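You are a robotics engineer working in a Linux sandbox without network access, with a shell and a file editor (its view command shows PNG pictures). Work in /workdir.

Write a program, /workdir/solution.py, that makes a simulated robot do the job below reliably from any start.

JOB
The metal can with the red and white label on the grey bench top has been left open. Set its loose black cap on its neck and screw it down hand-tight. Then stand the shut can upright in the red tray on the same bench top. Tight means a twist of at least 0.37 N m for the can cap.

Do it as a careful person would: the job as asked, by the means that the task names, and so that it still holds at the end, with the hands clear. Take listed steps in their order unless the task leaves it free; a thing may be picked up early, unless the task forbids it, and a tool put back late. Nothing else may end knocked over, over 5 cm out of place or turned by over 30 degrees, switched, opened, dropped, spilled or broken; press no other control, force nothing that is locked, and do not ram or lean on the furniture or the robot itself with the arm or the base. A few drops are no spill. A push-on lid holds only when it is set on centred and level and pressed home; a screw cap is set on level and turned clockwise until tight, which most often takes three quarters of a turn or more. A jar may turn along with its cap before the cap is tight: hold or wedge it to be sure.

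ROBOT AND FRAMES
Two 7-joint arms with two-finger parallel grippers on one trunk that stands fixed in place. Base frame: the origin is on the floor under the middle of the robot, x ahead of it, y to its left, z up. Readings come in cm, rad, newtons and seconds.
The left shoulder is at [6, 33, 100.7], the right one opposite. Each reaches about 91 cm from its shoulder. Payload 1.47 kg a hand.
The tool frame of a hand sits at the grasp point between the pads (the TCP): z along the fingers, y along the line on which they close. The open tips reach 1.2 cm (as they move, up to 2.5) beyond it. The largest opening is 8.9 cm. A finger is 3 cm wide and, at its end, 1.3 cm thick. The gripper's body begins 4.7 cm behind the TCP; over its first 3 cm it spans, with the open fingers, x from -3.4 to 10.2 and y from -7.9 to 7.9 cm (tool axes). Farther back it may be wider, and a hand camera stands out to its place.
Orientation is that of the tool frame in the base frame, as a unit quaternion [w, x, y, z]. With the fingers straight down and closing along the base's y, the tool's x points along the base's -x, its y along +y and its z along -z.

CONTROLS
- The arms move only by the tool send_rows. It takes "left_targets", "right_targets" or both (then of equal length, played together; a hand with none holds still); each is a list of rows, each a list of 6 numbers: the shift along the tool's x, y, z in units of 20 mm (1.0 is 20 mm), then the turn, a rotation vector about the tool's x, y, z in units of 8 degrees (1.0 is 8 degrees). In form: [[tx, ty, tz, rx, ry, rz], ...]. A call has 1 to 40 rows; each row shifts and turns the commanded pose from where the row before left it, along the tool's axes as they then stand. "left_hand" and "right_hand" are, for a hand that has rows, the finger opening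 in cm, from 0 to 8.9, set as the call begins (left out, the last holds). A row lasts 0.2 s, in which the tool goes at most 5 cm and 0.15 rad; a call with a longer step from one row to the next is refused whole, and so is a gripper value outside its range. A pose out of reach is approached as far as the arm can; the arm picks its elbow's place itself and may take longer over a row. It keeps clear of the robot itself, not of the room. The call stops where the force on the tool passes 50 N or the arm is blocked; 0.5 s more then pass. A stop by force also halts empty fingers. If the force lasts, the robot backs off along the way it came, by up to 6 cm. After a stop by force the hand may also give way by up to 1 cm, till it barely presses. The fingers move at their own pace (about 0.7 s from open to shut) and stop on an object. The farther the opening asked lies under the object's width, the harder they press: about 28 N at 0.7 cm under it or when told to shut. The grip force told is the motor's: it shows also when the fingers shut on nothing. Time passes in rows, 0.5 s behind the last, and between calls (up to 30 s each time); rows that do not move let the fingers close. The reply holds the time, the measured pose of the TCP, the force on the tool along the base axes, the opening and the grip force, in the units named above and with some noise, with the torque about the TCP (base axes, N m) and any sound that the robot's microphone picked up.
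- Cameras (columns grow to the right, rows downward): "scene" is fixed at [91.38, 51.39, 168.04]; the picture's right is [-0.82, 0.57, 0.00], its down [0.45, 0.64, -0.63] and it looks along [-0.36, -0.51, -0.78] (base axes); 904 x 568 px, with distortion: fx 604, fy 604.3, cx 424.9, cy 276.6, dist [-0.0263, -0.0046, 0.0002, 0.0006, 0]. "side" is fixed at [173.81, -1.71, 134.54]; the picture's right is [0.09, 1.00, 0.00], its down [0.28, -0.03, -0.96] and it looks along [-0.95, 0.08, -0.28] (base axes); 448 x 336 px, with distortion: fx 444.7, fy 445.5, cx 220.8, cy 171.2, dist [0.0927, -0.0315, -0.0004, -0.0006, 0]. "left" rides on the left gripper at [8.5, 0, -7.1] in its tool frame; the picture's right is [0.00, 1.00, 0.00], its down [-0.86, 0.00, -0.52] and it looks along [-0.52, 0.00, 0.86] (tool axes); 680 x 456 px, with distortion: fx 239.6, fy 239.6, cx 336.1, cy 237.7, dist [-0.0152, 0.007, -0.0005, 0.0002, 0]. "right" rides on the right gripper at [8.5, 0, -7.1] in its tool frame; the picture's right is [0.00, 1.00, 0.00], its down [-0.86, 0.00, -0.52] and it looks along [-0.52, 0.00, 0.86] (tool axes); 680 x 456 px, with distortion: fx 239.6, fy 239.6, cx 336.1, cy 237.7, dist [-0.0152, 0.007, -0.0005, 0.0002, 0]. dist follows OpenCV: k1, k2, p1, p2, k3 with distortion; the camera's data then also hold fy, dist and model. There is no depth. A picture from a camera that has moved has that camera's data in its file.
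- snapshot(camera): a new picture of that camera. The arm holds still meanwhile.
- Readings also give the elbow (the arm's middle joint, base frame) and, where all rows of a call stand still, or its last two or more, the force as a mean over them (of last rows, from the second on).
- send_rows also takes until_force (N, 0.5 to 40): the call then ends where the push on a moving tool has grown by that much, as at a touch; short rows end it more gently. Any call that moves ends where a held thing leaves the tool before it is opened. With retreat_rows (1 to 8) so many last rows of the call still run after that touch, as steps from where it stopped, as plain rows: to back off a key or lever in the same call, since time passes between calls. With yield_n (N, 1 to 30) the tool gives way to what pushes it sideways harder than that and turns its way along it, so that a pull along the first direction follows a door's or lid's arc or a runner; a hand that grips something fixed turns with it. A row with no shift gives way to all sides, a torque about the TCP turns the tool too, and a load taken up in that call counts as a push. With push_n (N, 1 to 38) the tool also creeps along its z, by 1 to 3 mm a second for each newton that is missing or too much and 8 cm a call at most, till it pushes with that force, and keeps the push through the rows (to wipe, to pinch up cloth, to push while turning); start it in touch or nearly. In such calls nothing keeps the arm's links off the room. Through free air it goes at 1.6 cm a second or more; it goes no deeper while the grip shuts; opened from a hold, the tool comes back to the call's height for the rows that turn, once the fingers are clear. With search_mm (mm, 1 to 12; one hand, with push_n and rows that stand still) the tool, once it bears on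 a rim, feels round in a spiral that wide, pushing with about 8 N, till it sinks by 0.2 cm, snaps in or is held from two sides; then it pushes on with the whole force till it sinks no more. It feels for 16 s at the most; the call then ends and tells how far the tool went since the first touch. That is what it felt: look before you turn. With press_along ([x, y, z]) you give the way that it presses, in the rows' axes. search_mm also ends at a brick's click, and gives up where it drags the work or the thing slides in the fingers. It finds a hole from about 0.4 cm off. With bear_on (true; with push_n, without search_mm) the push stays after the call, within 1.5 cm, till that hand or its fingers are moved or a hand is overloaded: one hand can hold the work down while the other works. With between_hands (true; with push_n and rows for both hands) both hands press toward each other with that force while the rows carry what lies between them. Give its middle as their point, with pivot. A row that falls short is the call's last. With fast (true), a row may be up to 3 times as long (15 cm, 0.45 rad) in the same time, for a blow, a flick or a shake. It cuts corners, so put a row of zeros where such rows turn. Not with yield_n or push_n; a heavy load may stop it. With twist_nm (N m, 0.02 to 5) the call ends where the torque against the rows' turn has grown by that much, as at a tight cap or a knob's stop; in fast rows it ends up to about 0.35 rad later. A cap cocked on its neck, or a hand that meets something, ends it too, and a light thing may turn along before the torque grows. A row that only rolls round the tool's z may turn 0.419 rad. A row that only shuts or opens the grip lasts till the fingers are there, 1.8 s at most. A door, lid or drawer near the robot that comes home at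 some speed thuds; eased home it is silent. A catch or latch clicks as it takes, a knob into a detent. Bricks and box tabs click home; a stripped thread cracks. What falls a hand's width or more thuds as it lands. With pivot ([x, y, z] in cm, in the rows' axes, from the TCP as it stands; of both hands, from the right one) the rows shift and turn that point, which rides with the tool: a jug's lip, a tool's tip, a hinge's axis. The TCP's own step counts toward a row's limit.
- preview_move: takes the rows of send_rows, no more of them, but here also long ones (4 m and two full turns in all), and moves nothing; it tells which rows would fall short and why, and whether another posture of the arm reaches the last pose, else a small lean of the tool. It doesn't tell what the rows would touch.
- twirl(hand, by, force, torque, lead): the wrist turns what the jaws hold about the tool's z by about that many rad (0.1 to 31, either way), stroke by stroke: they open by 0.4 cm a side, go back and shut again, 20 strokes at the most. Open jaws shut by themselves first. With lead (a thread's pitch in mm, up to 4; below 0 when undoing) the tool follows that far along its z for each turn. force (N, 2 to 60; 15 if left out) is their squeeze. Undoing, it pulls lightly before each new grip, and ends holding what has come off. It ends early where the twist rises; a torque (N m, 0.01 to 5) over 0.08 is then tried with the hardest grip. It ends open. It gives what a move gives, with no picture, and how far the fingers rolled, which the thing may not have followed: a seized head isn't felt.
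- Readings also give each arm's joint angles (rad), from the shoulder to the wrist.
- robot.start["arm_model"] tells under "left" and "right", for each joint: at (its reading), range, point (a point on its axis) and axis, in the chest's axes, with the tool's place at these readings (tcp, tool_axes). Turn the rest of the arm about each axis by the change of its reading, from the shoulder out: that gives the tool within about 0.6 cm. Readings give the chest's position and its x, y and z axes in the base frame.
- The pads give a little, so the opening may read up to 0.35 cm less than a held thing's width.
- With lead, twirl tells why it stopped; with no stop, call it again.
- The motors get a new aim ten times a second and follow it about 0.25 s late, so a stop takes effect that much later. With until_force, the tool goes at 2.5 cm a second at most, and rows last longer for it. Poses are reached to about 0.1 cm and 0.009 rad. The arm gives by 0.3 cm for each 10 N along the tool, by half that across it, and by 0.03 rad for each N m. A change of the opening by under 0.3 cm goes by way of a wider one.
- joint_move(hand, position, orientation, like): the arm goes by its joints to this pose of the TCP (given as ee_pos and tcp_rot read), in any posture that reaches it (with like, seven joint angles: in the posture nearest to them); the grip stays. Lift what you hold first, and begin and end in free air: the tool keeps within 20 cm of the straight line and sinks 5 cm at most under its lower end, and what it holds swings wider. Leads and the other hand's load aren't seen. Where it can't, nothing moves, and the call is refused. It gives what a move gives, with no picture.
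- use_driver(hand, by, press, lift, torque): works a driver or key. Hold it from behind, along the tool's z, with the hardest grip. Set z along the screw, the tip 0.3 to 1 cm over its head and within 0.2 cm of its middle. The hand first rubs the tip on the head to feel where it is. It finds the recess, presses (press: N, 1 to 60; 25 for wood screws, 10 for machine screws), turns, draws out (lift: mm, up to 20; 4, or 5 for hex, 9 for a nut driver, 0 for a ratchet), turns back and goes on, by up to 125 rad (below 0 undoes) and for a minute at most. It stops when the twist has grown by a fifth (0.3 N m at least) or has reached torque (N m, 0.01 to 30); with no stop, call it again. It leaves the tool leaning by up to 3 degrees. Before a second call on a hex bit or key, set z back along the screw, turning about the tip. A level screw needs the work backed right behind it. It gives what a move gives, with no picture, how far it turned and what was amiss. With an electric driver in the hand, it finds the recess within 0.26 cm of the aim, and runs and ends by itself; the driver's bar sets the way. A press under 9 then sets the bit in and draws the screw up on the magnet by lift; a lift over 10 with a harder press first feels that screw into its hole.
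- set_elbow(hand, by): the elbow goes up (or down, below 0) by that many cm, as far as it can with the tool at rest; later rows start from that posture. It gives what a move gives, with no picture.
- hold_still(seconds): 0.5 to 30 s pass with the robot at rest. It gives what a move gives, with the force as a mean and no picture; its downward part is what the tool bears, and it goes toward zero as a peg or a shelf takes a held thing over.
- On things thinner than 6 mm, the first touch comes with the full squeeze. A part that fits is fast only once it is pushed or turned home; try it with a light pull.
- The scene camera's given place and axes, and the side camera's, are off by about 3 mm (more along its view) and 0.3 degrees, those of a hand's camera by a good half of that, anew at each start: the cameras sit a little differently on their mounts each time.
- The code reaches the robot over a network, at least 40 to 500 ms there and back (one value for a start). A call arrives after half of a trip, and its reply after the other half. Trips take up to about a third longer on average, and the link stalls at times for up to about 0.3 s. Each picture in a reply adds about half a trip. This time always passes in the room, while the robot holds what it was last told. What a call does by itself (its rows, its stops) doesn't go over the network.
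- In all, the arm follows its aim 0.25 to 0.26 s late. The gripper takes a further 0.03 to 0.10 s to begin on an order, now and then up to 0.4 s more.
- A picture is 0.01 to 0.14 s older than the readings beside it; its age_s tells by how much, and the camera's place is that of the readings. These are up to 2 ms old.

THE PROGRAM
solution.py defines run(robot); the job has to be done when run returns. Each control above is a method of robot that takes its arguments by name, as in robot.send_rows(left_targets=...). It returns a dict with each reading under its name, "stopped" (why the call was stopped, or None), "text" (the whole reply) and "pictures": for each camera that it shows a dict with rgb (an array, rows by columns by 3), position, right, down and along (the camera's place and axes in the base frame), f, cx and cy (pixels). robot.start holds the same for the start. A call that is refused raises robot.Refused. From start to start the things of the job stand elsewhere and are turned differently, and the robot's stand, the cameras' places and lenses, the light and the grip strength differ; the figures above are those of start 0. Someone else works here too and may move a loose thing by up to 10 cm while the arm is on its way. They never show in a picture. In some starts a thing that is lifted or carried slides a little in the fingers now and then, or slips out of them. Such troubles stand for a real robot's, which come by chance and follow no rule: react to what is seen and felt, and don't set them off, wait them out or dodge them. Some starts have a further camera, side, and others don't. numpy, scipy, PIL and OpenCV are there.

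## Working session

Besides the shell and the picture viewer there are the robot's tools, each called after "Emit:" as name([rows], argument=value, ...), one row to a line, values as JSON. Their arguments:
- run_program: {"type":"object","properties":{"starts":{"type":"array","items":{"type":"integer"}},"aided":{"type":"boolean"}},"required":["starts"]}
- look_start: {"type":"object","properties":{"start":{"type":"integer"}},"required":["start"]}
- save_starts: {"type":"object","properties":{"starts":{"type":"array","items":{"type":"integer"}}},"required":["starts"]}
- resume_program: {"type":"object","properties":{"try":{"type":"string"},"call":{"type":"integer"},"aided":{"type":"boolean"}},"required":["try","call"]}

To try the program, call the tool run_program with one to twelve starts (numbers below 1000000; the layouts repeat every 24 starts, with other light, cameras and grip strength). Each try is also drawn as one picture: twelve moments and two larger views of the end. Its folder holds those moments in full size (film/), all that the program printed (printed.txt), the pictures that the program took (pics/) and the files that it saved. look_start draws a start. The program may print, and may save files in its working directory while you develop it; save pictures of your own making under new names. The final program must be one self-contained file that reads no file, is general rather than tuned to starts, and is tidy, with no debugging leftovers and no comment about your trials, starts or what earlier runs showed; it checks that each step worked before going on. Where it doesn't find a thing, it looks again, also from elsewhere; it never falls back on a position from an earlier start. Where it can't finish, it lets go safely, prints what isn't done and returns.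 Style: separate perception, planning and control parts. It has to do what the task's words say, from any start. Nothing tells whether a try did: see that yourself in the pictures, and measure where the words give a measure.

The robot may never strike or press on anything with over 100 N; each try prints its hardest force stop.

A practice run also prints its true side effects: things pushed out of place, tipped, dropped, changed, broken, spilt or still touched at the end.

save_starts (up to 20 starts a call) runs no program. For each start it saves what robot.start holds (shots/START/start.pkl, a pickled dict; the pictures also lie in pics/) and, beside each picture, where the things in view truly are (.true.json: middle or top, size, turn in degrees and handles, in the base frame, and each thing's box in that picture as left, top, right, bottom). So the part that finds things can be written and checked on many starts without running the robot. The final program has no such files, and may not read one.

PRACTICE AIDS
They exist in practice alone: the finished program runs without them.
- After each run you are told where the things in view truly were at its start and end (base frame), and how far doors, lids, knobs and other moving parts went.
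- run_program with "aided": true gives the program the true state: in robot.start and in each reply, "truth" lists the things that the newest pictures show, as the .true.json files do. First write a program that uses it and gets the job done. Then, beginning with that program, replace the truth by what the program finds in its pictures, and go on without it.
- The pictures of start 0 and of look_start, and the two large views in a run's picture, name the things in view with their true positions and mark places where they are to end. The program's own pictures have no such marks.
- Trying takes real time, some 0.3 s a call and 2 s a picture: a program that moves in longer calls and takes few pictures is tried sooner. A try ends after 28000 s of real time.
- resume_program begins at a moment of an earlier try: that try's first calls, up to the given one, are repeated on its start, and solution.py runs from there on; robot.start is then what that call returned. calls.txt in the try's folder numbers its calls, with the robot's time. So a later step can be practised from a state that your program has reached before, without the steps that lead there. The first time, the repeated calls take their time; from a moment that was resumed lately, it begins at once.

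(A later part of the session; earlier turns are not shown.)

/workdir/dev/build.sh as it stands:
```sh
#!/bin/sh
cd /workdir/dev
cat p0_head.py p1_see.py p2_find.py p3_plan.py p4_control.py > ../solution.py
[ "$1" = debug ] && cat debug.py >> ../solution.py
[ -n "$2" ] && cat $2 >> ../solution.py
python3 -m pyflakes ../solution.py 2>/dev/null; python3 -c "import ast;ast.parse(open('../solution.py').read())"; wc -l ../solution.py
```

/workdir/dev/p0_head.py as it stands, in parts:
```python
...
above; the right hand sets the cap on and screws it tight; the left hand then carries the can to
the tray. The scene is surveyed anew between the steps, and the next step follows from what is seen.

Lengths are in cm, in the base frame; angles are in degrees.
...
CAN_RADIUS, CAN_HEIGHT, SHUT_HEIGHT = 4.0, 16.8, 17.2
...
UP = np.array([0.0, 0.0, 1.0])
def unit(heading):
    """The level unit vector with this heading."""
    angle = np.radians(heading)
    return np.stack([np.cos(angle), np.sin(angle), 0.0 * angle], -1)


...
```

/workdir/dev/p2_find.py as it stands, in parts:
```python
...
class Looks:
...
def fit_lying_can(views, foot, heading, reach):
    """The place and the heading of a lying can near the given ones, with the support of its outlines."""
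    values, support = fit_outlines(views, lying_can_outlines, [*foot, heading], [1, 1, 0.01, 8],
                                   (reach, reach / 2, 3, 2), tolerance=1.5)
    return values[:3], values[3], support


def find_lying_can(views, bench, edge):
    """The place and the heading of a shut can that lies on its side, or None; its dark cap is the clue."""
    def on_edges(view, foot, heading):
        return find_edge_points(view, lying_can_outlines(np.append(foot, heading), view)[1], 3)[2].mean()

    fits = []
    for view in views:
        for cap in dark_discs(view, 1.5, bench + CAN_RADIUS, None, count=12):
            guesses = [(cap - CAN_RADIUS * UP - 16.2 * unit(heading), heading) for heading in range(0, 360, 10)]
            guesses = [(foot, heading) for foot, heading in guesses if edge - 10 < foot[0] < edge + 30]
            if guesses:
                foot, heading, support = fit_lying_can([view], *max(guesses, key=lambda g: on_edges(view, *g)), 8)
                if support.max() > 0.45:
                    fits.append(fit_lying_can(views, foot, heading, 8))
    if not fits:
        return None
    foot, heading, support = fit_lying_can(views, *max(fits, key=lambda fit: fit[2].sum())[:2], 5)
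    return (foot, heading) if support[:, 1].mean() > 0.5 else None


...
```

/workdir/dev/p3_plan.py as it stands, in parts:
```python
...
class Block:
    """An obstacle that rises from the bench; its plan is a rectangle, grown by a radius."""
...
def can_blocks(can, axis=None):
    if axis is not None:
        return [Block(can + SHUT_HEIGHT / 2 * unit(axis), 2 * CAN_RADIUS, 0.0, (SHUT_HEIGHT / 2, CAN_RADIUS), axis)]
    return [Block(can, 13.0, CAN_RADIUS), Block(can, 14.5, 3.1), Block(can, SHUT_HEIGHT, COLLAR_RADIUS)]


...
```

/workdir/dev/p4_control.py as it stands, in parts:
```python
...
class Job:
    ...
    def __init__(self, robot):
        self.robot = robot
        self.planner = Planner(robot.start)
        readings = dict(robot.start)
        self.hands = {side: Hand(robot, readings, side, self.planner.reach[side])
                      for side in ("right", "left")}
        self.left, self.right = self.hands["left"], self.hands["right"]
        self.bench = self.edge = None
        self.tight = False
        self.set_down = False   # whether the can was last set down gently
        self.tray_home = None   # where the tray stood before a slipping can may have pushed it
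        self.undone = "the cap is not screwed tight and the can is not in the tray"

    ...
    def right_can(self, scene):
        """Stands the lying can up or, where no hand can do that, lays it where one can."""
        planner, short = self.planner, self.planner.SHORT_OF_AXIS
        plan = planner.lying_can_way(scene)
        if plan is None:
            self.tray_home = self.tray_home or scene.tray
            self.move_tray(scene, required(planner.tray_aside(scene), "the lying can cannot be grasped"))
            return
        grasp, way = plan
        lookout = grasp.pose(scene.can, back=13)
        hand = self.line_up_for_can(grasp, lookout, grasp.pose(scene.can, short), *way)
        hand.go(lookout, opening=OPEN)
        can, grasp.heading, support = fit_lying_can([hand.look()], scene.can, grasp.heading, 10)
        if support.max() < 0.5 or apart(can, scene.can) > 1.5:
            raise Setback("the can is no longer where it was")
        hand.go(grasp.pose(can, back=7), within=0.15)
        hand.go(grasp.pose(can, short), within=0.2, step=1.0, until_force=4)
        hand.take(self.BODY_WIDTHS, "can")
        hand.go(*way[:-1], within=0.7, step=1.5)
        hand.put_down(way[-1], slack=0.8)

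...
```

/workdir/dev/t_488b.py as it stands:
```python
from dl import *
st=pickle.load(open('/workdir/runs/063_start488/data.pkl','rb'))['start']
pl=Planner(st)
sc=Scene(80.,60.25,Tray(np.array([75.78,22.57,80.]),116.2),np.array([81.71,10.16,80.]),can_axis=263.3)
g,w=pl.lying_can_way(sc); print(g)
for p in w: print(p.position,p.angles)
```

Emit:
run_program(starts=[502,504,505,507,508,509], aided=true)

```text
start 502: the program ran to its end; ended at 717 s after 317 calls; force stops 0; side effects: none; picture: runs/066_start502/film.png
truly, at the start (base frame, cm): empty cement can middle [78.1, -7.9, 88.4], turned -88.0 degrees; red parts tray middle [80.8, 11.0, 84.2], turned -102.0 degrees
truly, at the end (base frame, cm): empty cement can middle [81.9, 11.8, 88.8], turned -104.0 degrees; red parts tray middle [80.8, 11.0, 84.2], turned -102.0 degrees; can cap middle [81.9, 11.8, 96.8], turned -131.0 degrees
truly, parts that move: left out button slides from 0 (shut) to 4 (open) mm: -0 at the start, -0 to -0 on the way, -0 at the end; right out button slides from 0 (shut) to 4 (open) mm: -0 at the start, -0 to -0 on the way, -0 at the end; left in button slides from 0 (shut) to 4 (open) mm: -0 at the start, -0 to -0 on the way, -0 at the end; right in button slides from 0 (shut) to 4 (open) mm: -0 at the start, -0 to -0 on the way, -0 at the end
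DROP row 4 of 11 at [ 72.55 -38.06  95.71]
Setback: fake
CAP [73.1, -35.1, 80.8] 180
PASSED w 4.13 cap in tool [ 0.02 -0.08  1.2 ] tilt 91
The cap is tightened to 0.61 N m.
Setback: what the right hand held has slipped
Done: the can is shut tight and stands in the tray.

start 504: the program ran to its end; ended at 526 s after 279 calls; force stops 0; side effects: none; picture: runs/066_start504/film.png
truly, at the start (base frame, cm): empty cement can middle [78.3, -5.5, 88.4], turned -178.0 degrees; red parts tray middle [73.1, 27.4, 84.2], turned 119.0 degrees
truly, at the end (base frame, cm): empty cement can middle [73.1, 27.3, 88.8], turned -178.0 degrees; red parts tray middle [73.1, 27.4, 84.2], turned 119.0 degrees; can cap middle [73.1, 27.3, 96.8], turned -64.0 degrees
truly, parts that move: left out button slides from 0 (shut) to 4 (open) mm: -0 at the start, -0 to -0 on the way, -0 at the end; enabling button slides from 0 (shut) to 4 (open) mm: -0 at the start, -0 to -0 on the way, -0 at the end; mode switch turns from 0 (shut) to 60 (open) degrees: 0 at the start, 0 to 0 on the way, 0 at the end
DROP row 6 of 11 at [ 70.67 -20.28 102.3 ]
Setback: fake
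CAP [68.0, -23.5, 80.8] 180
PASSED w 4.17 cap in tool [-0.05 -0.03  1.54] tilt 90
The cap is tightened to 0.67 N m.
Done: the can is shut tight and stands in the tray.

start 505: the program ran to its end; ended at 491 s after 241 calls; force stops 0; side effects: none; picture: runs/066_start505/film.png
truly, at the start (base frame, cm): empty cement can middle [58.4, -11.5, 88.4], turned -2.0 degrees; red parts tray middle [65.3, 37.9, 84.2], turned -22.0 degrees
truly, at the end (base frame, cm): empty cement can middle [65.3, 37.8, 88.8], turned 1.0 degrees; red parts tray middle [65.3, 37.9, 84.2], turned -22.0 degrees; can cap middle [65.3, 37.8, 96.8], turned -9.0 degrees
truly, parts that move: left out button slides from 0 (shut) to 4 (open) mm: -0 at the start, -0 to -0 on the way, -0 at the end; enabling button slides from 0 (shut) to 4 (open) mm: -0 at the start, -0 to -0 on the way, -0 at the end; mode switch turns from 0 (shut) to 60 (open) degrees: 0 at the start, 0 to 0 on the way, 0 at the end
DROP row 4 of 11 at [ 66.77 -25.02  95.43]
Setback: fake
CAP [68.2, -23.3, 80.8] 180
PASSED w 4.18 cap in tool [-0.03 -0.02  1.74] tilt 90
The cap is tightened to 0.65 N m.
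Done: the can is shut tight and stands in the tray.

start 507: the program ran to its end; ended at 509 s after 181 calls; force stops 0; side effects: stock/cap on the floor; picture: runs/066_start507/film.png
truly, at the start (base frame, cm): empty cement can middle [77.1, 9.1, 88.4], turned -177.0 degrees; red parts tray middle [67.7, 29.2, 84.2], turned -89.0 degrees
truly, at the end (base frame, cm): empty cement can middle [63.0, -1.0, 88.4], turned -178.0 degrees; red parts tray middle [67.7, 29.2, 84.2], turned -89.0 degrees
truly, parts that move: left out button slides from 0 (shut) to 4 (open) mm: -0 at the start, -0 to -0 on the way, -0 at the end
DROP row 4 of 11 at [ 67.09 -15.05  95.68]
Setback: fake
DROP row 6 of 12 at [ 63.78 -19.53 102.23]
Setback: fake
Setback: could not find the can, its cap or the tray
Setback: could not find the can, its cap or the tray
Setback: could not find the can, its cap or the tray
Not done: the cap is not screwed tight and the can is not in the tray.

start 508: the program ran to its end; ended at 678 s after 342 calls; force stops 0; side effects: none; picture: runs/066_start508/film.png
truly, at the start (base frame, cm): empty cement can middle [88.1, -1.5, 88.4], turned -7.0 degrees; red parts tray middle [70.9, 22.6, 84.2], turned -43.0 degrees
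truly, at the end (base frame, cm): empty cement can middle [70.9, 22.9, 88.8], turned -4.0 degrees; red parts tray middle [70.9, 22.6, 84.2], turned -43.0 degrees; can cap middle [70.9, 22.9, 96.8], turned 13.0 degrees
truly, parts that move: left out button slides from 0 (shut) to 4 (open) mm: -0 at the start, -0 to -0 on the way, -0 at the end; left in button slides from 0 (shut) to 4 (open) mm: -0 at the start, -0 to -0 on the way, -0 at the end; right in button slides from 0 (shut) to 4 (open) mm: -0 at the start, -0 to -0 on the way, -0 at the end; right out button slides from 0 (shut) to 4 (open) mm: -0 at the start, -0 to -0 on the way, -0 at the end
DROP row 6 of 10 at [ 69.42 -15.55 102.24]
Setback: fake
CAP [70.4, -12.7, 80.8] 180
Setback: what the right hand held has slipped
Setback: what the right hand held has slipped
PASSED w 4.18 cap in tool [ 0.03 -0.02  1.56] tilt 90
The cap is tightened to 0.67 N m.
Done: the can is shut tight and stands in the tray.

start 509: the program ran to its end; ended at 472 s after 209 calls; force stops 0; side effects: none; picture: runs/066_start509/film.png
truly, at the start (base frame, cm): empty cement can middle [71.9, 2.2, 88.4], turned 33.0 degrees; red parts tray middle [72.0, 37.5, 84.2], turned 77.0 degrees
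truly, at the end (base frame, cm): empty cement can middle [72.1, 37.9, 88.8], turned 33.0 degrees; red parts tray middle [72.0, 37.5, 84.2], turned 77.0 degrees; can cap middle [72.1, 37.9, 96.8], turned 3.0 degrees
truly, parts that move: left out button slides from 0 (shut) to 4 (open) mm: -0 at the start, -0 to -0 on the way, -0 at the end; enabling button slides from 0 (shut) to 4 (open) mm: -0 at the start, -0 to -0 on the way, -0 at the end; left in button slides from 0 (shut) to 4 (open) mm: -0 at the start, -0 to -0 on the way, -0 at the end; right out button slides from 0 (shut) to 4 (open) mm: -0 at the start, -0 to -0 on the way, -0 at the end; mode switch turns from 0 (shut) to 60 (open) degrees: 0 at the start, 0 to 0 on the way, 0 at the end
DROP row 4 of 12 at [ 66.94 -19.78  95.59]
Setback: fake
CAP [68.4, -23.1, 82.1] 90
The cap is tightened to 0.62 N m.
Done: the can is shut tight and stands in the tray.
```

```bash
cd /workdir; for s in 502 504 505 508; do echo $s; sed -n '/^== turn_cap_over/,/^== clear/p' runs/066_start$s/log.txt | grep "TRUE\|find_thing" | cut -c1-130; done; grep -h "TRUE can cap\|^DROP" runs/066_start507/log.txt | tail -12
```

```text
502
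        TRUE can cap [70.7, -22.1, 97.6] 179 65.0
      find_thing -> [ 70.6  -22.15  96.82] (0.0s)
504
        TRUE can cap [66.1, -7.0, 97.6] 180 53.0
      find_thing -> [66.1  -7.03 96.78] (0.1s)
505
        TRUE can cap [58.7, -11.7, 97.6] 180 4.0
      find_thing -> [ 58.65 -11.78  96.81] (0.1s)
508
        TRUE can cap [65.1, -3.0, 97.6] 180 -19.0
      find_thing -> [65.06 -3.01 96.81] (0.1s)
        TRUE can cap [67.0, -15.0, 80.8] 0 -90.0
        TRUE can cap [67.0, -15.0, 94.1] 0 -90.0
        TRUE can cap [63.8, -19.2, 80.8] 0 -95.0
DROP row 4 of 11 at [ 67.09 -15.05  95.68]
        TRUE can cap [63.8, -19.5, 100.5] 0 -95.0
DROP row 6 of 12 at [ 63.78 -19.53 102.23]
```

```bash
cd /workdir/dev; ./build.sh; awk 'length>112{print FILENAME":"FNR": "length}' ../solution.py; python3 -m pyflakes ../solution.py; cat unused.py; python3 unused.py; grep -n -i "start\b.*[0-9][0-9][0-9]\|debug\|trial\|truth\|TODO" ../solution.py | head
```

```text
1626 ../solution.py
../solution.py:449: 114
../solution.py:711: 116
import ast,collections,re
src=open('/workdir/solution.py').read(); t=ast.parse(src)
defs=set()
for n in ast.walk(t):
    if isinstance(n,(ast.FunctionDef,ast.ClassDef)): defs.add(n.name)
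    if isinstance(n,ast.Name) and isinstance(n.ctx,ast.Store): defs.add(n.id)
    if isinstance(n,ast.Attribute) and isinstance(n.ctx,ast.Store): defs.add(n.attr)
    if isinstance(n,ast.alias): defs.add(n.asname or n.name)
    if isinstance(n,ast.arg): defs.add(n.arg)
used={n.id for n in ast.walk(t) if isinstance(n,ast.Name) and isinstance(n.ctx,ast.Load)}|{n.attr for n in ast.walk(t) if isinstance(n,ast.Attribute) and isinstance(n.ctx,ast.Load)}
print('unused',sorted(defs-used))
import builtins
print('undefined',sorted({n.id for n in ast.walk(t) if isinstance(n,ast.Name) and isinstance(n.ctx,ast.Load)}-defs-set(dir(builtins))))
for f in ast.walk(t):
    if isinstance(f,ast.FunctionDef):
        st={n.id for n in ast.walk(f) if isinstance(n,ast.Name) and isinstance(n.ctx,ast.Store)}|{a.arg for a in f.args.args}
        ld={n.id for n in ast.walk(f) if isinstance(n,ast.Name) and isinstance(n.ctx,ast.Load)}
        if st-ld-{'_'}: print(f.name,st-ld-{'_'})
unused ['_', '__init__']
undefined ['refusal', 'setback']
python3.13: No module named pyflakes
```

```bash
cd /workdir; cat dev/slips.py | head -40; cat dev/falls.py | head -30; ls runs | wc -l
```

```text
import re,glob,sys,numpy as np
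for d in sorted(glob.glob('/workdir/runs/'+sys.argv[1])):
    try: L=open(d+'/log.txt').read().split('\n')
    except: continue
    step='';out=[];held={}
    for i,l in enumerate(L):
        if l.startswith('== '): 
            if l[3:] in('move_can','take_cap','survey','screw_cap','move_cap'): step=l[3:]
            continue
        m=re.match(r"  #(\d+) \[(\d+)\] (\w) send_ (\d+) (\{.*?\})? ?p=\[(.*?)\].* w=([\d.]+) ",l)
        if not m: continue
        n,t,h,rows,opt,p,w=m.groups(); p=np.array(p.split(),float); w=float(w); opt=opt or ''
        if "hand': 0.0" in opt and step in('move_can','take_cap'): held[h]=(p,w,int(t),step); continue
        if h in held:
            p0,w0,t0,s=held[h]
            if "_hand'" in opt:
                if s=='move_can':
                    dz=p[2]-p0[2]; 
                    if dz>0.75 or w<0: out.append(f'can slide {dz:.1f} (#{n})')
                del held[h]
            elif w<w0-0.6:
                out.append(f"{s} w {w0}->{w} at #{n} {int(t)-t0}s moved {np.round(p-p0,1)} of {rows} rows {re.findall('row [0-9]+',l)}"); del held[h]
    if out: print(d.split('/')[-1],*out,sep='\n     ')
import re,glob,sys,numpy as np
for d in sorted(glob.glob('/workdir/runs/0[2-5]*')):
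    try: L=open(d+'/log.txt').read().split('\n')
    except: continue
    if not any('TRUE' in l for l in L): continue
    step='';can=None;tilt=0;recs=[]
    for l in L:
        if l.startswith('== ') and l[3:] in('move_can','take_cap','survey','screw_cap','move_cap','move_tray'): step=l[3:]
        m=re.match(r"\s+TRUE ment can \[(.*?)\] (\S+)",l)
        if m:
            can=np.array(m.group(1).split(','),float); tilt=m.group(2)
            if recs: recs[-1]['can']=can; recs[-1]['tilt']=tilt
            continue
        m=re.match(r"  #(\d+) \[(\d+)\] (\w) send_ (\d+) (\{.*?\})? ?p=\[(.*?)\].* w=([\d.-]+) (.*)",l)
        if m:
            n,t,h,rows,opt,p,w,rest=m.groups()
            recs.append(dict(n=int(n),step=step,h=h,opt=opt or '',p=np.array(p.split(),float),w=float(w),can=can,tilt=tilt,rows=rows,row=re.findall('row [0-9]+',l),heard=re.findall("heard: [a-z, ]+",l)))
    for i,r in enumerate(recs):
        if r['step']=='move_can' and "hand': 0.0" in r['opt'] and r['can'] is not None:
            for j,s in enumerate(recs[i+1:]):
                if "_hand'" in s['opt'] or s['h']!=r['h']: break
                if s['w']<r['w']-0.6:
                    e=recs[min(i+j+4,len(recs)-1)]
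                    print(d.split('/')[-1],r['n'],f"grip z {r['p'][2]-80:.1f} up {s['p'][2]-r['p'][2]:.1f} side {np.hypot(*(s['p']-r['p'])[:2]):.0f} w {s['w']:.1f} {s['row']}/{s['rows']} moved {np.round(e['can']-r['can'],1)} tilt {e['tilt']} {s['heard']}"); break
362
```

```bash
cd /workdir; sed -i 's/runs\/0\[2-5\]\*/runs\/0[2-9]*/' dev/falls.py; python3 dev/falls.py | cut -c1-170; echo; python3 dev/slips.py '0[3-9]*' | grep -B1 take_cap | grep -v '^--' | cut -c1-140
```

```text
022_start17 113 grip z 10.2 up 11.1 side 3 w 0.0 ['row 9']/16 moved [-1.3  1.5  0. ] tilt 0 []
022_start17 135 grip z 10.0 up 11.0 side 12 w 0.0 ['row 13']/15 moved [1.6 5.5 0.1] tilt 1 []
022_start19 134 grip z 10.1 up 10.7 side 0 w 0.0 ['row 8']/14 moved [-0.5  0.4  0. ] tilt 0 []
024_start19 121 grip z 10.1 up 11.2 side 0 w 0.0 ['row 8']/14 moved [ 1.6 -2.3  0. ] tilt 0 []
025_start35 119 grip z 10.1 up 11.3 side 2 w 0.0 ['row 8']/16 moved [ 1.1 -0.7  0. ] tilt 0 []
025_start41 121 grip z 10.2 up 11.0 side 20 w 4.1 []/16 moved [-0.4 -0.3  2. ] tilt 1 []
025_start41 172 grip z 10.1 up 11.0 side 20 w 4.1 []/16 moved [-0.1  0.2  2.2] tilt 2 []
026_start41 156 grip z 10.2 up 10.9 side 0 w 0.0 ['row 5']/5 moved [-0.2  0.3  0. ] tilt 0 []
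027_start100 120 grip z 10.2 up 11.1 side 0 w 0.0 ['row 5']/5 moved [-0.2 -0.2  0. ] tilt 0 []
027_start113 119 grip z 10.3 up 10.8 side 20 w 0.0 ['row 9']/9 moved [ 1.6 15.6  0.4] tilt 0 []
029_start124 122 grip z 10.2 up 11.1 side 0 w 0.0 ['row 5']/5 moved [-0.2 -0.1  0. ] tilt 0 []
029_start137 121 grip z 10.1 up 11.0 side 0 w 0.0 ['row 5']/5 moved [ 0.  -0.3  0. ] tilt 0 []
029_start143 92 grip z 10.2 up 10.9 side 0 w 0.0 ['row 5']/5 moved [0.2 1.2 0. ] tilt 0 []
032_start322 119 grip z 10.1 up 11.0 side 0 w 0.0 ['row 5']/5 moved [0.9 0.8 0. ] tilt 0 []
032_start322 142 grip z 10.2 up 11.0 side 4 w 0.0 ['row 4']/9 moved [11.7  3.1 -4.4] tilt 90 ['heard: thud']
033_start109 122 grip z 10.3 up 10.9 side 0 w 0.0 ['row 5']/5 moved [ 0.  -0.3  0. ] tilt 0 []
033_start322 148 grip z 10.1 up 11.2 side 0 w 0.0 ['row 5']/5 moved [ 0.2 -0.2 -0.1] tilt 0 []
035_start339 121 grip z 10.3 up 12.0 side 0 w 0.0 ['row 5']/5 moved [-0.1  0.2  0. ] tilt 0 []
035_start339 144 grip z 10.2 up 12.0 side 0 w 0.0 ['row 5']/5 moved [ 0.2 -0.3  0. ] tilt 0 []
035_start343 120 grip z 10.3 up 12.0 side 0 w 0.0 ['row 5']/5 moved [-0.1  0.   0. ] tilt 0 []
037_start348 222 grip z 10.3 up 11.8 side 0 w 0.0 ['row 5']/5 moved [0. 0. 0.] tilt 0 []
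045_start51 246 grip z 10.3 up 11.9 side 0 w 0.0 ['row 5']/5 moved [-0.4  0.6  0. ] tilt 0 []
045_start55 174 grip z 10.2 up 12.0 side 0 w 0.0 ['row 5']/5 moved [-0.1  0.3  0. ] tilt 0 []
045_start55 198 grip z 10.2 up 12.1 side 0 w 0.0 ['row 5']/5 moved [2.3 0.1 0. ] tilt 0 []
045_start60 232 grip z 10.2 up 12.1 side 0 w 0.0 ['row 5']/5 moved [ 1.8 -0.1 -0.1] tilt 0 []
046_start60 167 grip z 10.1 up 12.0 side 0 w 6.8 []/5 moved [ -1.6 -13.4  -4.4] tilt 90 []
048_start436 17 grip z 10.2 up 1.1 side 23 w 0.0 ['row 16']/16 moved [-17.4   0.7   0. ] tilt 0 []
048_start436 143 grip z 10.3 up 11.9 side 0 w 0.0 ['row 5']/5 moved [0.  1.6 0. ] tilt 0 []
060_start450 233 grip z 10.3 up 11.9 side 0 w 4.1 []/5 moved [ 0.1 -0.5  0.1] tilt 3 []
060_start450 258 grip z 10.2 up 12.0 side 0 w 0.0 ['row 5']/5 moved [0.  0.9 0. ] tilt 0 []
062_start476 219 grip z 10.2 up 12.1 side 0 w 0.0 ['row 5']/5 moved [1.3 2.6 0. ] tilt 0 ['heard: thud']
063_start489 161 grip z 10.3 up 12.0 side 0 w 0.0 ['row 5']/5 moved [0.2 0.1 0. ] tilt 0 []
066_start502 265 grip z 10.2 up 12.0 side 0 w 0.0 ['row 5']/5 moved [ 1.  -1.5  0. ] tilt 0 []

032_start322
     take_cap w 4.12->0.0 at #21 4s moved [ -1.9 -10.9   1.4] of 8 rows []
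040_start49
     take_cap w 4.14->0.0 at #30 3s moved [ 0.1  0.3 20. ] of 6 rows ['row 6']
040_start55
     take_cap w 4.14->0.01 at #58 2s moved [-2.8  8.8 19. ] of 9 rows ['row 9']
042_start51
     take_cap w 4.2->0.0 at #63 4s moved [ 0.1  0.1 19.6] of 6 rows ['row 6']
042_start55
     take_cap w 4.15->0.0 at #59 3s moved [-1.8  2.6 19.6] of 7 rows ['row 7']
     take_cap w 4.1->0.0 at #147 3s moved [-0.1  8.6 18.9] of 10 rows ['row 10']
045_start49
     take_cap w 4.1->0.02 at #32 12s moved [-7.2 -3.4  5.1] of 13 rows []
     take_cap w 4.19->0.0 at #133 14s moved [ -0.2 -10.1  -1.5] of 19 rows ['row 15']
046_start66
     take_cap w 4.12->0.02 at #60 7s moved [-7.4  8.4 17. ] of 12 rows ['row 7']
     can slide 1.3 (#21)
     take_cap w 4.18->0.0 at #87 3s moved [-3.4 10.9 18.6] of 11 rows ['row 11']
065_start502
     take_cap w 4.16->0.03 at #160 15s moved [ -6.4 -10.4  -1.1] of 20 rows ['row 13']
065_start505
     take_cap w 4.06->0.0 at #72 3s moved [-0.   0.2 19.7] of 6 rows ['row 6']
066_start508
     take_cap w 4.11->0.0 at #105 3s moved [-5.5  9.5 18.4] of 10 rows ['row 10']
     take_cap w 4.08->3.1 at #133 4s moved [ -8.6 -14.3   1.5] of 12 rows []
```

```bash
cd /workdir/dev; python3 - <<'E'
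def sub(f,a,b):
    s=open(f).read(); assert a in s,(f,a); open(f,'w').write(s.replace(a,b))
sub('p2_find.py','''            guesses = [(cap - CAN_RADIUS * UP - 16.2 * unit(heading), heading) for heading in range(0, 360, 10)]
            guesses = [(foot, heading) for foot, heading in guesses if edge - 10 < foot[0] < edge + 30]
            if guesses:
                foot, heading, support = fit_lying_can([view], *max(guesses, key=lambda g: on_edges(view, *g)), 8)
''','''            feet = [(cap - CAN_RADIUS * UP - 16.2 * unit(heading), heading) for heading in range(0, 360, 10)]
            feet = [(foot, heading) for foot, heading in feet if edge - 10 < foot[0] < edge + 30]
            if feet:
                guess = max(feet, key=lambda pair: on_edges(view, *pair))
                foot, heading, support = fit_lying_can([view], *guess, 8)
''')
sub('p3_plan.py','''    if axis is not None:
        return [Block(can + SHUT_HEIGHT / 2 * unit(axis), 2 * CAN_RADIUS, 0.0, (SHUT_HEIGHT / 2, CAN_RADIUS), axis)]
''','''    """The can as an obstacle: upright, or on its side with its axis at that heading."""
    if axis is not None:
        half = (SHUT_HEIGHT / 2, CAN_RADIUS)
        return [Block(can + half[0] * unit(axis), 2 * CAN_RADIUS, half=half, heading=axis)]
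''')
sub('p0_head.py','''the tray. The scene is surveyed anew between the steps, and the next step follows from what is seen.
''','''the tray. The scene is surveyed anew between the steps, and the next step follows from what is seen,
so a thing that has been moved or has slipped is found again, and righted if it has fallen over.
''')
sub('p4_control.py','''        """Stands the lying can up or, where no hand can do that, lays it where one can."""''',
'''        """Stands the lying can up or, where no hand can do that yet, shifts the can or the tray."""''')
sub('p4_control.py','''# where the tray stood before a slipping can may have pushed it''','''# where the tray stood before it was shifted, by a slipping can or a hand''')
E
./build.sh; awk 'length>112{print FILENAME":"FNR": "length}' ../solution.py; python3 unused.py; python3 t_488b.py | head -2; cp ../solution.py final_v5.py
```

```text
1630 ../solution.py
unused ['_', '__init__']
undefined ['refusal', 'setback']
Grasp(side='right', heading=np.float64(-96.69999999999996), lean=-30, height=4.0, short=-10.2, tilt=20, room=0.0)
[80.31 -0.25 93.5 ] [-96.7 -30.   20. ]
```

Emit:
run_program(starts=[510,511,512,513,514,515,516,517,518,519,520,521])

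```text
start 510: the program ran to its end; ended at 293 s after 144 calls; force stops 0; side effects: none; picture: runs/067_start510/film.png
truly, at the start (base frame, cm): empty cement can middle [81.4, -7.7, 88.4], turned 77.0 degrees; red parts tray middle [66.1, 33.0, 84.2], turned 35.0 degrees
truly, at the end (base frame, cm): empty cement can middle [65.7, 33.2, 88.8], turned 81.0 degrees; red parts tray middle [66.1, 33.0, 84.2], turned 35.0 degrees; can cap middle [65.7, 33.2, 96.8], turned 8.0 degrees
truly, parts that move: left out button slides from 0 (shut) to 4 (open) mm: -0 at the start, -0 to -0 on the way, -0 at the end; enabling button slides from 0 (shut) to 4 (open) mm: -0 at the start, -0 to -0 on the way, -0 at the end; mode switch turns from 0 (shut) to 60 (open) degrees: 0 at the start, 0 to 0 on the way, 0 at the end
The cap is tightened to 0.67 N m.
Done: the can is shut tight and stands in the tray.

start 511: the program ran to its end; ended at 379 s after 201 calls; force stops 0; side effects: none; picture: runs/067_start511/film.png
truly, at the start (base frame, cm): empty cement can middle [73.7, -5.6, 88.4], turned -4.0 degrees; red parts tray middle [71.4, 38.2, 84.2], turned -15.0 degrees
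truly, at the end (base frame, cm): empty cement can middle [71.3, 38.3, 88.8], turned -21.0 degrees; red parts tray middle [71.4, 38.2, 84.2], turned -15.0 degrees; can cap middle [71.3, 38.3, 96.8], turned -9.0 degrees
truly, parts that move: left out button slides from 0 (shut) to 4 (open) mm: -0 at the start, -0 to -0 on the way, -0 at the end; enabling button slides from 0 (shut) to 4 (open) mm: -0 at the start, -0 to -0 on the way, -0 at the end; mode switch turns from 0 (shut) to 60 (open) degrees: 0 at the start, 0 to 0 on the way, 0 at the end
Setback: what the right hand held has slipped
The cap is tightened to 0.66 N m.
Done: the can is shut tight and stands in the tray.

start 512: the program ran to its end; ended at 297 s after 146 calls; force stops 0; side effects: none; picture: runs/067_start512/film.png
truly, at the start (base frame, cm): empty cement can middle [79.3, -1.1, 88.4], turned 147.0 degrees; red parts tray middle [73.3, 27.8, 84.2], turned 116.0 degrees
truly, at the end (base frame, cm): empty cement can middle [73.5, 28.0, 88.8], turned 141.0 degrees; red parts tray middle [73.3, 27.8, 84.2], turned 116.0 degrees; can cap middle [73.5, 28.0, 96.8], turned -1.0 degrees
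truly, parts that move: left out button slides from 0 (shut) to 4 (open) mm: -0 at the start, -0 to -0 on the way, -0 at the end; enabling button slides from 0 (shut) to 4 (open) mm: -0 at the start, -0 to -0 on the way, -0 at the end; mode switch turns from 0 (shut) to 60 (open) degrees: 0 at the start, 0 to 0 on the way, 0 at the end
The cap is tightened to 0.68 N m.
Done: the can is shut tight and stands in the tray.

start 513: the program ran to its end; ended at 324 s after 148 calls; force stops 0; side effects: none; picture: runs/067_start513/film.png
truly, at the start (base frame, cm): empty cement can middle [82.6, -13.9, 88.4], turned 92.0 degrees; red parts tray middle [73.5, 30.3, 84.2], turned -21.0 degrees
truly, at the end (base frame, cm): empty cement can middle [73.1, 30.6, 88.8], turned 90.0 degrees; red parts tray middle [73.5, 30.3, 84.2], turned -21.0 degrees; can cap middle [73.1, 30.6, 96.8], turned 2.0 degrees
truly, parts that move: left out button slides from 0 (shut) to 4 (open) mm: -0 at the start, -0 to -0 on the way, -0 at the end; enabling button slides from 0 (shut) to 4 (open) mm: -0 at the start, -0 to -0 on the way, -0 at the end; mode switch turns from 0 (shut) to 60 (open) degrees: 0 at the start, 0 to 0 on the way, 0 at the end
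The cap is tightened to 0.65 N m.
Done: the can is shut tight and stands in the tray.

start 514: the program ran to its end; ended at 805 s after 428 calls; force stops 0; side effects: none; picture: runs/067_start514/film.png
truly, at the start (base frame, cm): empty cement can middle [73.4, -10.2, 88.4], turned -84.0 degrees; red parts tray middle [70.0, 6.5, 84.2], turned 8.0 degrees; can cap middle [67.0, -20.0, 80.8], turned -90.0 degrees
truly, at the end (base frame, cm): empty cement can middle [60.0, -13.2, 88.4], turned -84.0 degrees; red parts tray middle [70.0, 6.5, 84.2], turned 8.0 degrees; can cap middle [60.1, -13.5, 97.6], turned -48.0 degrees
truly, parts that move: left in button slides from 0 (shut) to 4 (open) mm: -0 at the start, -0 to -0 on the way, -0 at the end; left out button slides from 0 (shut) to 4 (open) mm: -0 at the start, -0 to -0 on the way, -0 at the end; right out button slides from 0 (shut) to 4 (open) mm: -0 at the start, -0 to -0 on the way, -0 at the end; right in button slides from 0 (shut) to 4 (open) mm: -0 at the start, -0 to -0 on the way, -0 at the end
Setback: what the right hand held has slipped
Setback: the left arm cannot follow the planned way
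Setback: the left hand did not get through: out of reach
Setback: the left hand did not get through: out of reach
Setback: what the right hand held has slipped
Setback: it found no way there; nothing moved
Setback: the can is no longer where it was
Setback: the can is no longer where it was
Setback: the can is no longer where it was
Not done: the cap is not screwed tight and the can is not in the tray.

start 515: the program ran to its end; ended at 313 s after 151 calls; force stops 0; side effects: none; picture: runs/067_start515/film.png
truly, at the start (base frame, cm): empty cement can middle [70.3, -10.2, 88.4], turned 180.0 degrees; red parts tray middle [70.4, 23.0, 84.2], turned 70.0 degrees
truly, at the end (base frame, cm): empty cement can middle [70.3, 23.3, 88.8], turned 170.0 degrees; red parts tray middle [70.4, 23.0, 84.2], turned 70.0 degrees; can cap middle [70.3, 23.3, 96.8], turned -5.0 degrees
truly, parts that move: left out button slides from 0 (shut) to 4 (open) mm: -0 at the start, -0 to -0 on the way, -0 at the end; enabling button slides from 0 (shut) to 4 (open) mm: -0 at the start, -0 to -0 on the way, -0 at the end; mode switch turns from 0 (shut) to 60 (open) degrees: 0 at the start, 0 to 0 on the way, 0 at the end
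The cap is tightened to 0.66 N m.
Done: the can is shut tight and stands in the tray.

start 516: the program ran to its end; ended at 333 s after 145 calls; force stops 0; side effects: none; picture: runs/067_start516/film.png
truly, at the start (base frame, cm): empty cement can middle [83.6, -0.6, 88.4], turned 136.0 degrees; red parts tray middle [71.0, 47.4, 84.2], turned -54.0 degrees
truly, at the end (base frame, cm): empty cement can middle [71.1, 47.4, 88.8], turned 140.0 degrees; red parts tray middle [71.0, 47.4, 84.2], turned -54.0 degrees; can cap middle [71.1, 47.4, 96.8], turned 12.0 degrees
truly, parts that move: left out button slides from 0 (shut) to 4 (open) mm: -0 at the start, -0 to -0 on the way, -0 at the end; enabling button slides from 0 (shut) to 4 (open) mm: -0 at the start, -0 to -0 on the way, -0 at the end; mode switch turns from 0 (shut) to 60 (open) degrees: 0 at the start, 0 to 0 on the way, 0 at the end
The cap is tightened to 0.63 N m.
Done: the can is shut tight and stands in the tray.

start 517: the program ran to its end; ended at 375 s after 163 calls; force stops 0; side effects: none; picture: runs/067_start517/film.png
truly, at the start (base frame, cm): empty cement can middle [66.8, 3.0, 88.4], turned 38.0 degrees; red parts tray middle [72.8, 29.7, 84.2], turned 80.0 degrees
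truly, at the end (base frame, cm): empty cement can middle [72.5, 29.7, 88.8], turned 29.0 degrees; red parts tray middle [72.8, 29.7, 84.2], turned 80.0 degrees; can cap middle [72.5, 29.7, 96.8], turned -4.0 degrees
truly, parts that move: left out button slides from 0 (shut) to 4 (open) mm: -0 at the start, -0 to -0 on the way, -0 at the end; enabling button slides from 0 (shut) to 4 (open) mm: -0 at the start, -0 to -0 on the way, -0 at the end; mode switch turns from 0 (shut) to 60 (open) degrees: 0 at the start, 0 to 0 on the way, 0 at the end
The cap is tightened to 0.70 N m.
Setback: what the left hand held has slipped
Done: the can is shut tight and stands in the tray.

start 518: the program ran to its end; ended at 300 s after 147 calls; force stops 0; side effects: none; picture: runs/067_start518/film.png
truly, at the start (base frame, cm): empty cement can middle [79.8, 9.1, 88.4], turned 152.0 degrees; red parts tray middle [67.0, 30.9, 84.2], turned -78.0 degrees
truly, at the end (base frame, cm): empty cement can middle [66.8, 31.0, 88.8], turned 147.0 degrees; red parts tray middle [67.0, 30.9, 84.2], turned -78.0 degrees; can cap middle [66.8, 31.0, 96.8], turned 2.0 degrees
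truly, parts that move: left out button slides from 0 (shut) to 4 (open) mm: -0 at the start, -0 to -0 on the way, -0 at the end; enabling button slides from 0 (shut) to 4 (open) mm: -0 at the start, -0 to -0 on the way, -0 at the end; mode switch turns from 0 (shut) to 60 (open) degrees: 0 at the start, 0 to 0 on the way, 0 at the end
The cap is tightened to 0.63 N m.
Done: the can is shut tight and stands in the tray.

start 519: the program ran to its end; ended at 297 s after 148 calls; force stops 0; side effects: none; picture: runs/067_start519/film.png
truly, at the start (base frame, cm): empty cement can middle [81.8, -9.2, 88.4], turned 41.0 degrees; red parts tray middle [71.6, 40.3, 84.2], turned 15.0 degrees
truly, at the end (base frame, cm): empty cement can middle [71.4, 40.5, 88.8], turned 49.0 degrees; red parts tray middle [71.6, 40.3, 84.2], turned 15.0 degrees; can cap middle [71.4, 40.5, 96.7], turned 9.0 degrees
truly, parts that move: left out button slides from 0 (shut) to 4 (open) mm: -0 at the start, -0 to -0 on the way, -0 at the end; enabling button slides from 0 (shut) to 4 (open) mm: -0 at the start, -0 to -0 on the way, -0 at the end; mode switch turns from 0 (shut) to 60 (open) degrees: 0 at the start, 0 to 0 on the way, 0 at the end
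The cap is tightened to 0.67 N m.
Done: the can is shut tight and stands in the tray.

start 520: the program ran to its end; ended at 669 s after 299 calls; force stops 0; side effects: none; picture: runs/067_start520/film.png
truly, at the start (base frame, cm): empty cement can middle [76.7, -3.3, 88.4], turned 129.0 degrees; red parts tray middle [74.3, 34.0, 84.2], turned 67.0 degrees
truly, at the end (base frame, cm): empty cement can middle [74.4, 33.9, 88.8], turned 171.0 degrees; red parts tray middle [74.3, 34.0, 84.2], turned 67.0 degrees; can cap middle [74.4, 33.9, 96.8], turned 51.0 degrees
truly, parts that move: left out button slides from 0 (shut) to 4 (open) mm: -0 at the start, -0 to -0 on the way, -0 at the end; enabling button slides from 0 (shut) to 4 (open) mm: -0 at the start, -0 to -0 on the way, -0 at the end; mode switch turns from 0 (shut) to 60 (open) degrees: 0 at the start, 0 to 0 on the way, 0 at the end
The cap is tightened to 0.65 N m.
Setback: the can has slid down in the fingers
Setback: what the left hand held has slipped
Done: the can is shut tight and stands in the tray.

start 521: the program ran to its end; ended at 341 s after 168 calls; force stops 0; side effects: none; picture: runs/067_start521/film.png
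truly, at the start (base frame, cm): empty cement can middle [78.4, -8.7, 88.4], turned -73.0 degrees; red parts tray middle [72.4, 19.6, 84.2], turned -90.0 degrees
truly, at the end (base frame, cm): empty cement can middle [72.4, 19.6, 88.8], turned -76.0 degrees; red parts tray middle [72.4, 19.6, 84.2], turned -90.0 degrees; can cap middle [72.4, 19.6, 96.8], turned 14.0 degrees
truly, parts that move: left out button slides from 0 (shut) to 4 (open) mm: -0 at the start, -0 to -0 on the way, -0 at the end; enabling button slides from 0 (shut) to 4 (open) mm: -0 at the start, -0 to -0 on the way, -0 at the end
The cap is tightened to 0.64 N m.
Setback: what the right hand held has slipped
Done: the can is shut tight and stands in the tray.
```

```bash
cd /workdir; ls runs/067_start514; head -c 1500 runs/067_start514/calls.txt; wc -l runs/067_start514/calls.txt; ls runs/067_start514/pics | head -100
```

```text
calls.txt
film
film.png
pics
printed.txt
solution.py
1 5.5 s joint_move
2 6.9 s set_elbow
3 11.2 s joint_move
4 12.6 s set_elbow
5 15.4 s send_rows
6 17.8 s send_rows
7 17.9 s snapshot
8 18.1 s snapshot
9 33.9 s send_rows
10 35.2 s send_rows
11 35.3 s preview_move
12 36.7 s send_rows
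13 36.8 s snapshot
14 39.4 s send_rows
15 39.5 s snapshot
16 42.3 s send_rows
17 43.1 s send_rows
18 43.9 s send_rows
19 45.4 s send_rows
20 46.2 s send_rows
21 48.0 s send_rows
22 49.2 s send_rows
23 51.4 s send_rows
24 52.9 s send_rows
25 54.5 s send_rows
26 56.3 s send_rows
27 58.1 s send_rows
28 60.4 s send_rows
29 61.7 s joint_move
30 63.1 s set_elbow
31 64.7 s joint_move
32 66.1 s set_elbow
33 68.7 s send_rows
34 71.1 s send_rows
35 71.2 s snapshot
36 71.4 s snapshot
37 81.7 s send_rows
38 83.1 s send_rows
39 83.2 s preview_move
40 84.4 s send_rows
41 84.5 s snapshot
42 86.2 s send_rows
43 86.3 s snapshot
44 87.5 s send_rows
45 88.3 s send_rows
46 89.1 s send_rows
47 92.4 s send_rows
48 94.0 s send_rows
49 94.8 s send_rows
50 97.0 s send_rows
51 98.6 s send_rows
52 100.0 s send_rows
53 101.8 s send_rows
54 103.2 s send_rows
55 107.0 s send_rows
56 108.5 s joint_move
57 109.9 s set_elbow
58 111.4 s joint_move
59 112.8 s set_elbow
60 116.2 s send_rows
61 118.6 s send_rows
62 118.6 s snapshot
63 118.8 s snapshot
64 124.0 s send_rows
65 126.0 s send_rows
66 126.1 s snapshot
67 126.3 s snapshot
68 133.9 s send_rows
69 137.6 s joint_move
70 137.7 s preview_move
71 139.1 s send_rows
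72 139.1 s snapshot
73 141.1 s send_rows
74 141.2 s snapshot
75 142424 runs/067_start514/calls.txt
000_left.json
000_left.png
000_right.json
000_right.png
000_scene.json
000_scene.png
000_side.json
000_side.png
010_right.json
010_right.png
011_left.json
011_left.png
017_right.json
017_right.png
020_right.json
020_right.png
045_right.json
045_right.png
046_left.json
046_left.png
052_right.json
052_right.png
054_right.json
054_right.png
078_right.json
078_right.png
079_left.json
079_left.png
084_right.json
084_right.png
085_left.json
085_left.png
091_left.json
091_left.png
094_left.json
094_left.png
102_right.json
102_right.png
104_right.json
104_right.png
107_right.json
107_right.png
112_right.json
112_right.png
132_right.json
132_right.png
133_left.json
133_left.png
136_right.json
136_right.png
137_left.json
137_left.png
143_right.json
143_right.png
145_right.json
145_right.png
166_right.json
166_right.png
167_left.json
167_left.png
171_right.json
171_right.png
172_left.json
172_left.png
184_right.json
184_right.png
185_left.json
185_left.png
188_right.json
188_right.png
189_left.json
189_left.png
195_right.json
195_right.png
197_right.json
197_right.png
217_right.json
217_right.png
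218_left.json
218_left.png
221_right.json
221_right.png
222_left.json
222_left.png
228_left.json
228_left.png
240_right.json
240_right.png
241_left.json
241_left.png
244_right.json
244_right.png
245_left.json
245_left.png
251_left.json
251_left.png
263_right.json
263_right.png
264_left.json
264_left.png
```

View /workdir/runs/067_start514/film.png

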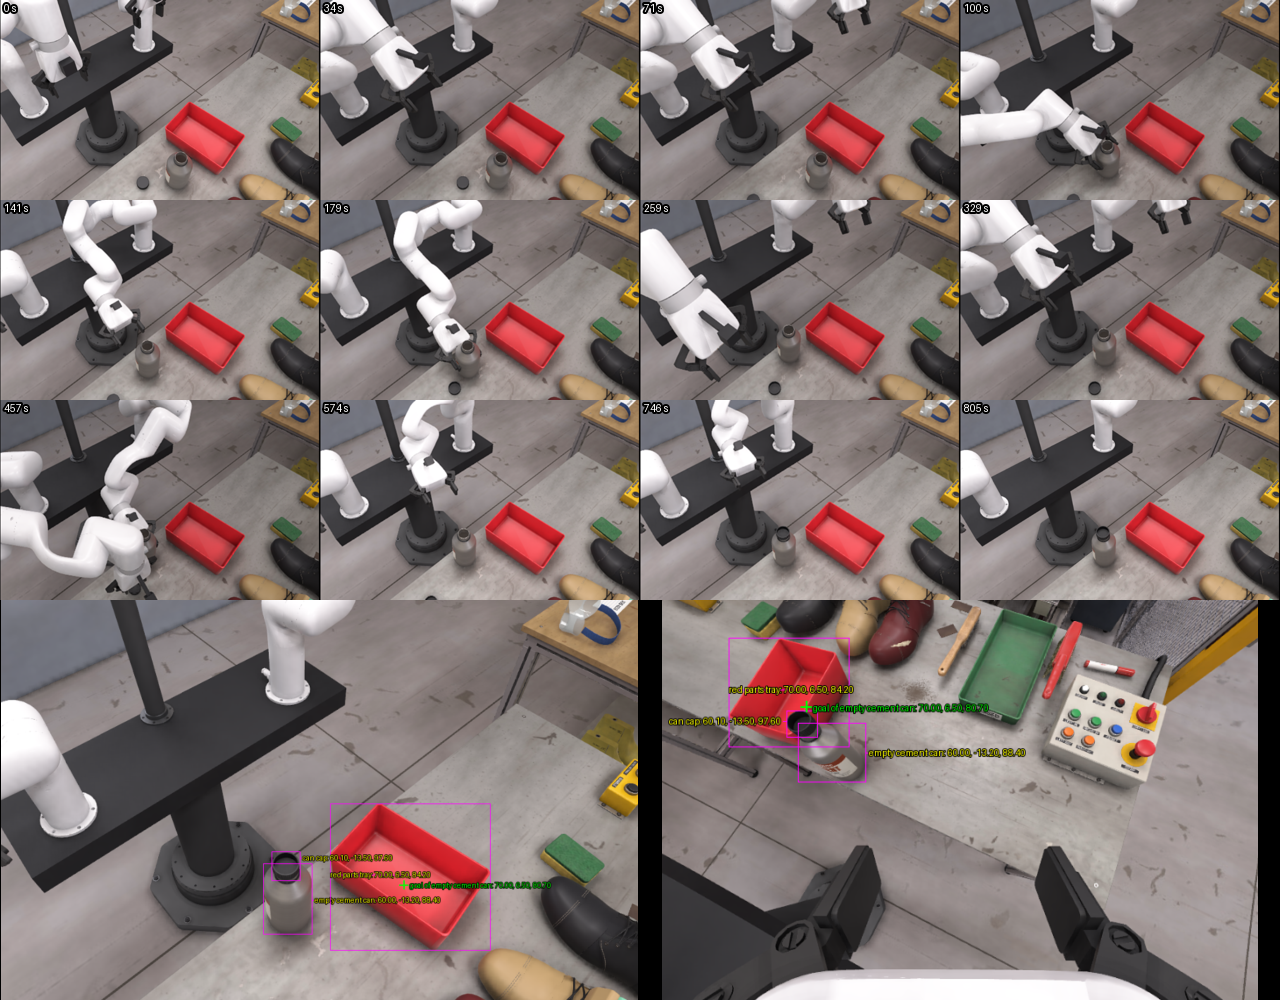

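```bash
cd /workdir; sed -n '135,424p' runs/067_start514/calls.txt | awk '{printf "%s:%s:%s ", $1,$2,substr($4,1,5)}' | fold -w 220; cd dev; ./build.sh debug
```

```text
135:251.8:send_ 136:254.3:send_ 137:254.4:snaps 138:254.6:snaps 139:258.7:send_ 140:260.9:send_ 141:261.0:snaps 142:261.2:snaps 143:268.1:send_ 144:269.8:joint 145:271.3:set_e 146:273.0:joint 147:274.4:set_e 148:277.0:se
nd_ 149:279.4:send_ 150:279.5:snaps 151:279.7:snaps 152:283.8:send_ 153:285.8:send_ 154:285.9:snaps 155:286.1:snaps 156:294.4:send_ 157:296.8:send_ 158:296.9:previ 159:298.1:send_ 160:298.2:snaps 161:299.7:send_ 162:299.
8:snaps 163:301.0:send_ 164:301.8:send_ 165:305.2:send_ 166:306.8:send_ 167:307.6:send_ 168:308.6:send_ 169:310.3:send_ 170:311.7:send_ 171:313.5:send_ 172:314.9:send_ 173:317.9:send_ 174:319.4:joint 175:320.8:set_e 176:
322.4:joint 177:323.8:set_e 178:326.4:send_ 179:328.8:send_ 180:328.9:snaps 181:329.1:snaps 182:334.0:send_ 183:336.8:send_ 184:336.9:snaps 185:337.1:snaps 186:344.1:send_ 187:347.9:joint 188:348.0:previ 189:349.9:send_ 
190:350.0:snaps 191:351.8:send_ 192:354.1:joint 193:355.5:set_e 194:356.3:send_ 195:357.8:send_ 196:362.6:send_ 197:367.2:joint 198:368.6:set_e 199:371.2:send_ 200:373.6:send_ 201:373.7:snaps 202:373.9:snaps 203:378.1:se
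nd_ 204:380.0:send_ 205:380.1:snaps 206:380.3:snaps 207:386.6:send_ 208:390.3:joint 209:390.4:previ 210:391.9:send_ 211:392.0:snaps 212:393.3:send_ 213:394.7:joint 214:396.1:set_e 215:398.9:send_ 216:400.1:send_ 217:404.
9:send_ 218:408.9:joint 219:410.4:set_e 220:412.9:send_ 221:415.4:send_ 222:415.4:snaps 223:415.7:snaps 224:420.0:send_ 225:422.0:send_ 226:422.1:snaps 227:422.3:snaps 228:429.1:send_ 229:432.9:joint 230:432.9:previ 231:
436.3:send_ 232:436.4:snaps 233:438.3:send_ 234:438.4:snaps 235:439.6:send_ 236:440.4:send_ 237:443.8:send_ 238:444.6:send_ 239:446.2:send_ 240:449.3:send_ 241:449.4:previ 242:450.8:send_ 243:450.9:snaps 244:454.4:send_ 
245:454.5:snaps 246:457.1:send_ 247:457.1:snaps 248:460.0:send_ 249:461.5:send_ 250:462.3:send_ 251:463.9:send_ 252:464.0:snaps 253:466.1:send_ 254:468.2:send_ 255:470.0:send_ 256:470.8:send_ 257:473.7:send_ 258:475.1:jo
int 259:476.5:set_e 260:477.9:send_ 261:479.7:send_ 262:481.5:send_ 263:486.4:send_ 264:491.7:joint 265:493.1:set_e 266:495.7:send_ 267:498.1:send_ 268:498.2:snaps 269:498.4:snaps 270:502.9:send_ 271:504.9:send_ 272:505.
0:snaps 273:505.2:snaps 274:516.9:send_ 275:519.6:send_ 276:519.7:previ 277:521.1:send_ 278:521.2:snaps 279:523.9:send_ 280:523.9:snaps 281:526.8:send_ 282:528.3:send_ 283:529.1:send_ 284:530.7:send_ 285:531.9:send_ 286:
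533.9:send_ 287:535.5:send_ 288:537.0:send_ 289:538.9:send_ 290:540.7:send_ 291:542.7:send_ 292:543.9:joint 293:545.3:set_e 294:546.7:joint 295:548.2:set_e 296:550.8:send_ 297:553.2:send_ 298:553.3:snaps 299:553.5:snaps 
300:557.6:send_ 301:559.6:send_ 302:559.7:snaps 303:560.1:snaps 304:567.3:send_ 305:571.0:joint 306:571.1:previ 307:574.5:send_ 308:574.5:snaps 309:576.5:send_ 310:576.6:snaps 311:577.8:send_ 312:581.2:send_ 313:582.8:se
nd_ 314:585.7:send_ 315:585.8:previ 316:587.2:send_ 317:587.3:snaps 318:590.6:send_ 319:590.7:snaps 320:593.1:send_ 321:593.2:snaps 322:596.0:send_ 323:596.8:send_ 324:598.2:send_ 325:599.0:send_ 326:600.8:send_ 327:600.
9:snaps 328:604.8:send_ 329:606.5:send_ 330:608.6:send_ 331:609.6:send_ 332:609.7:snaps 333:611.7:send_ 334:612.5:send_ 335:615.7:send_ 336:617.1:joint 337:618.6:set_e 338:620.0:send_ 339:621.8:send_ 340:623.6:send_ 341:
628.4:send_ 342:634.8:joint 343:636.2:set_e 344:637.0:send_ 345:641.9:send_ 346:642.0:previ 347:643.2:send_ 348:647.0:send_ 349:647.8:send_ 350:649.6:send_ 351:651.0:send_ 352:652.6:joint 353:654.0:set_e 354:654.8:send_ 
355:655.6:send_ 356:660.8:send_ 357:662.3:send_ 358:664.1:send_ 359:664.9:send_ 360:669.7:send_ 361:671.2:joint 362:672.6:set_e 363:675.2:send_ 364:677.6:send_ 365:677.7:snaps 366:678.0:snaps 367:682.4:send_ 368:684.4:se
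nd_ 369:684.5:snaps 370:684.7:snaps 371:691.5:send_ 372:695.2:joint 373:695.3:previ 374:699.3:send_ 375:699.4:snaps 376:701.3:send_ 377:701.4:snaps 378:702.9:joint 379:704.4:set_e 380:706.9:send_ 381:708.7:send_ 382:713.
6:send_ 383:715.0:joint 384:716.4:set_e 385:719.1:send_ 386:721.6:send_ 387:721.8:snaps 388:722.0:snaps 389:726.0:send_ 390:728.0:send_ 391:728.1:snaps 392:728.3:snaps 393:733.4:send_ 394:737.1:joint 395:737.2:previ 396:
740.4:send_ 397:740.5:snaps 398:742.3:joint 399:743.7:set_e 400:745.7:send_ 401:746.9:send_ 402:751.6:send_ 403:760.0:joint 404:761.4:set_e 405:764.8:send_ 406:767.2:send_ 407:767.3:snaps 408:767.5:snaps 409:771.4:send_ 
410:773.5:send_ 411:773.6:snaps 412:773.8:snaps 413:779.6:send_ 414:783.3:joint 415:783.4:previ 416:787.3:send_ 417:787.4:snaps 418:789.8:joint 419:791.3:set_e 420:793.2:send_ 421:795.0:send_ 422:799.6:send_ 423:804.0:jo
int 424:805.4:set_e 1692 ../solution.py
```

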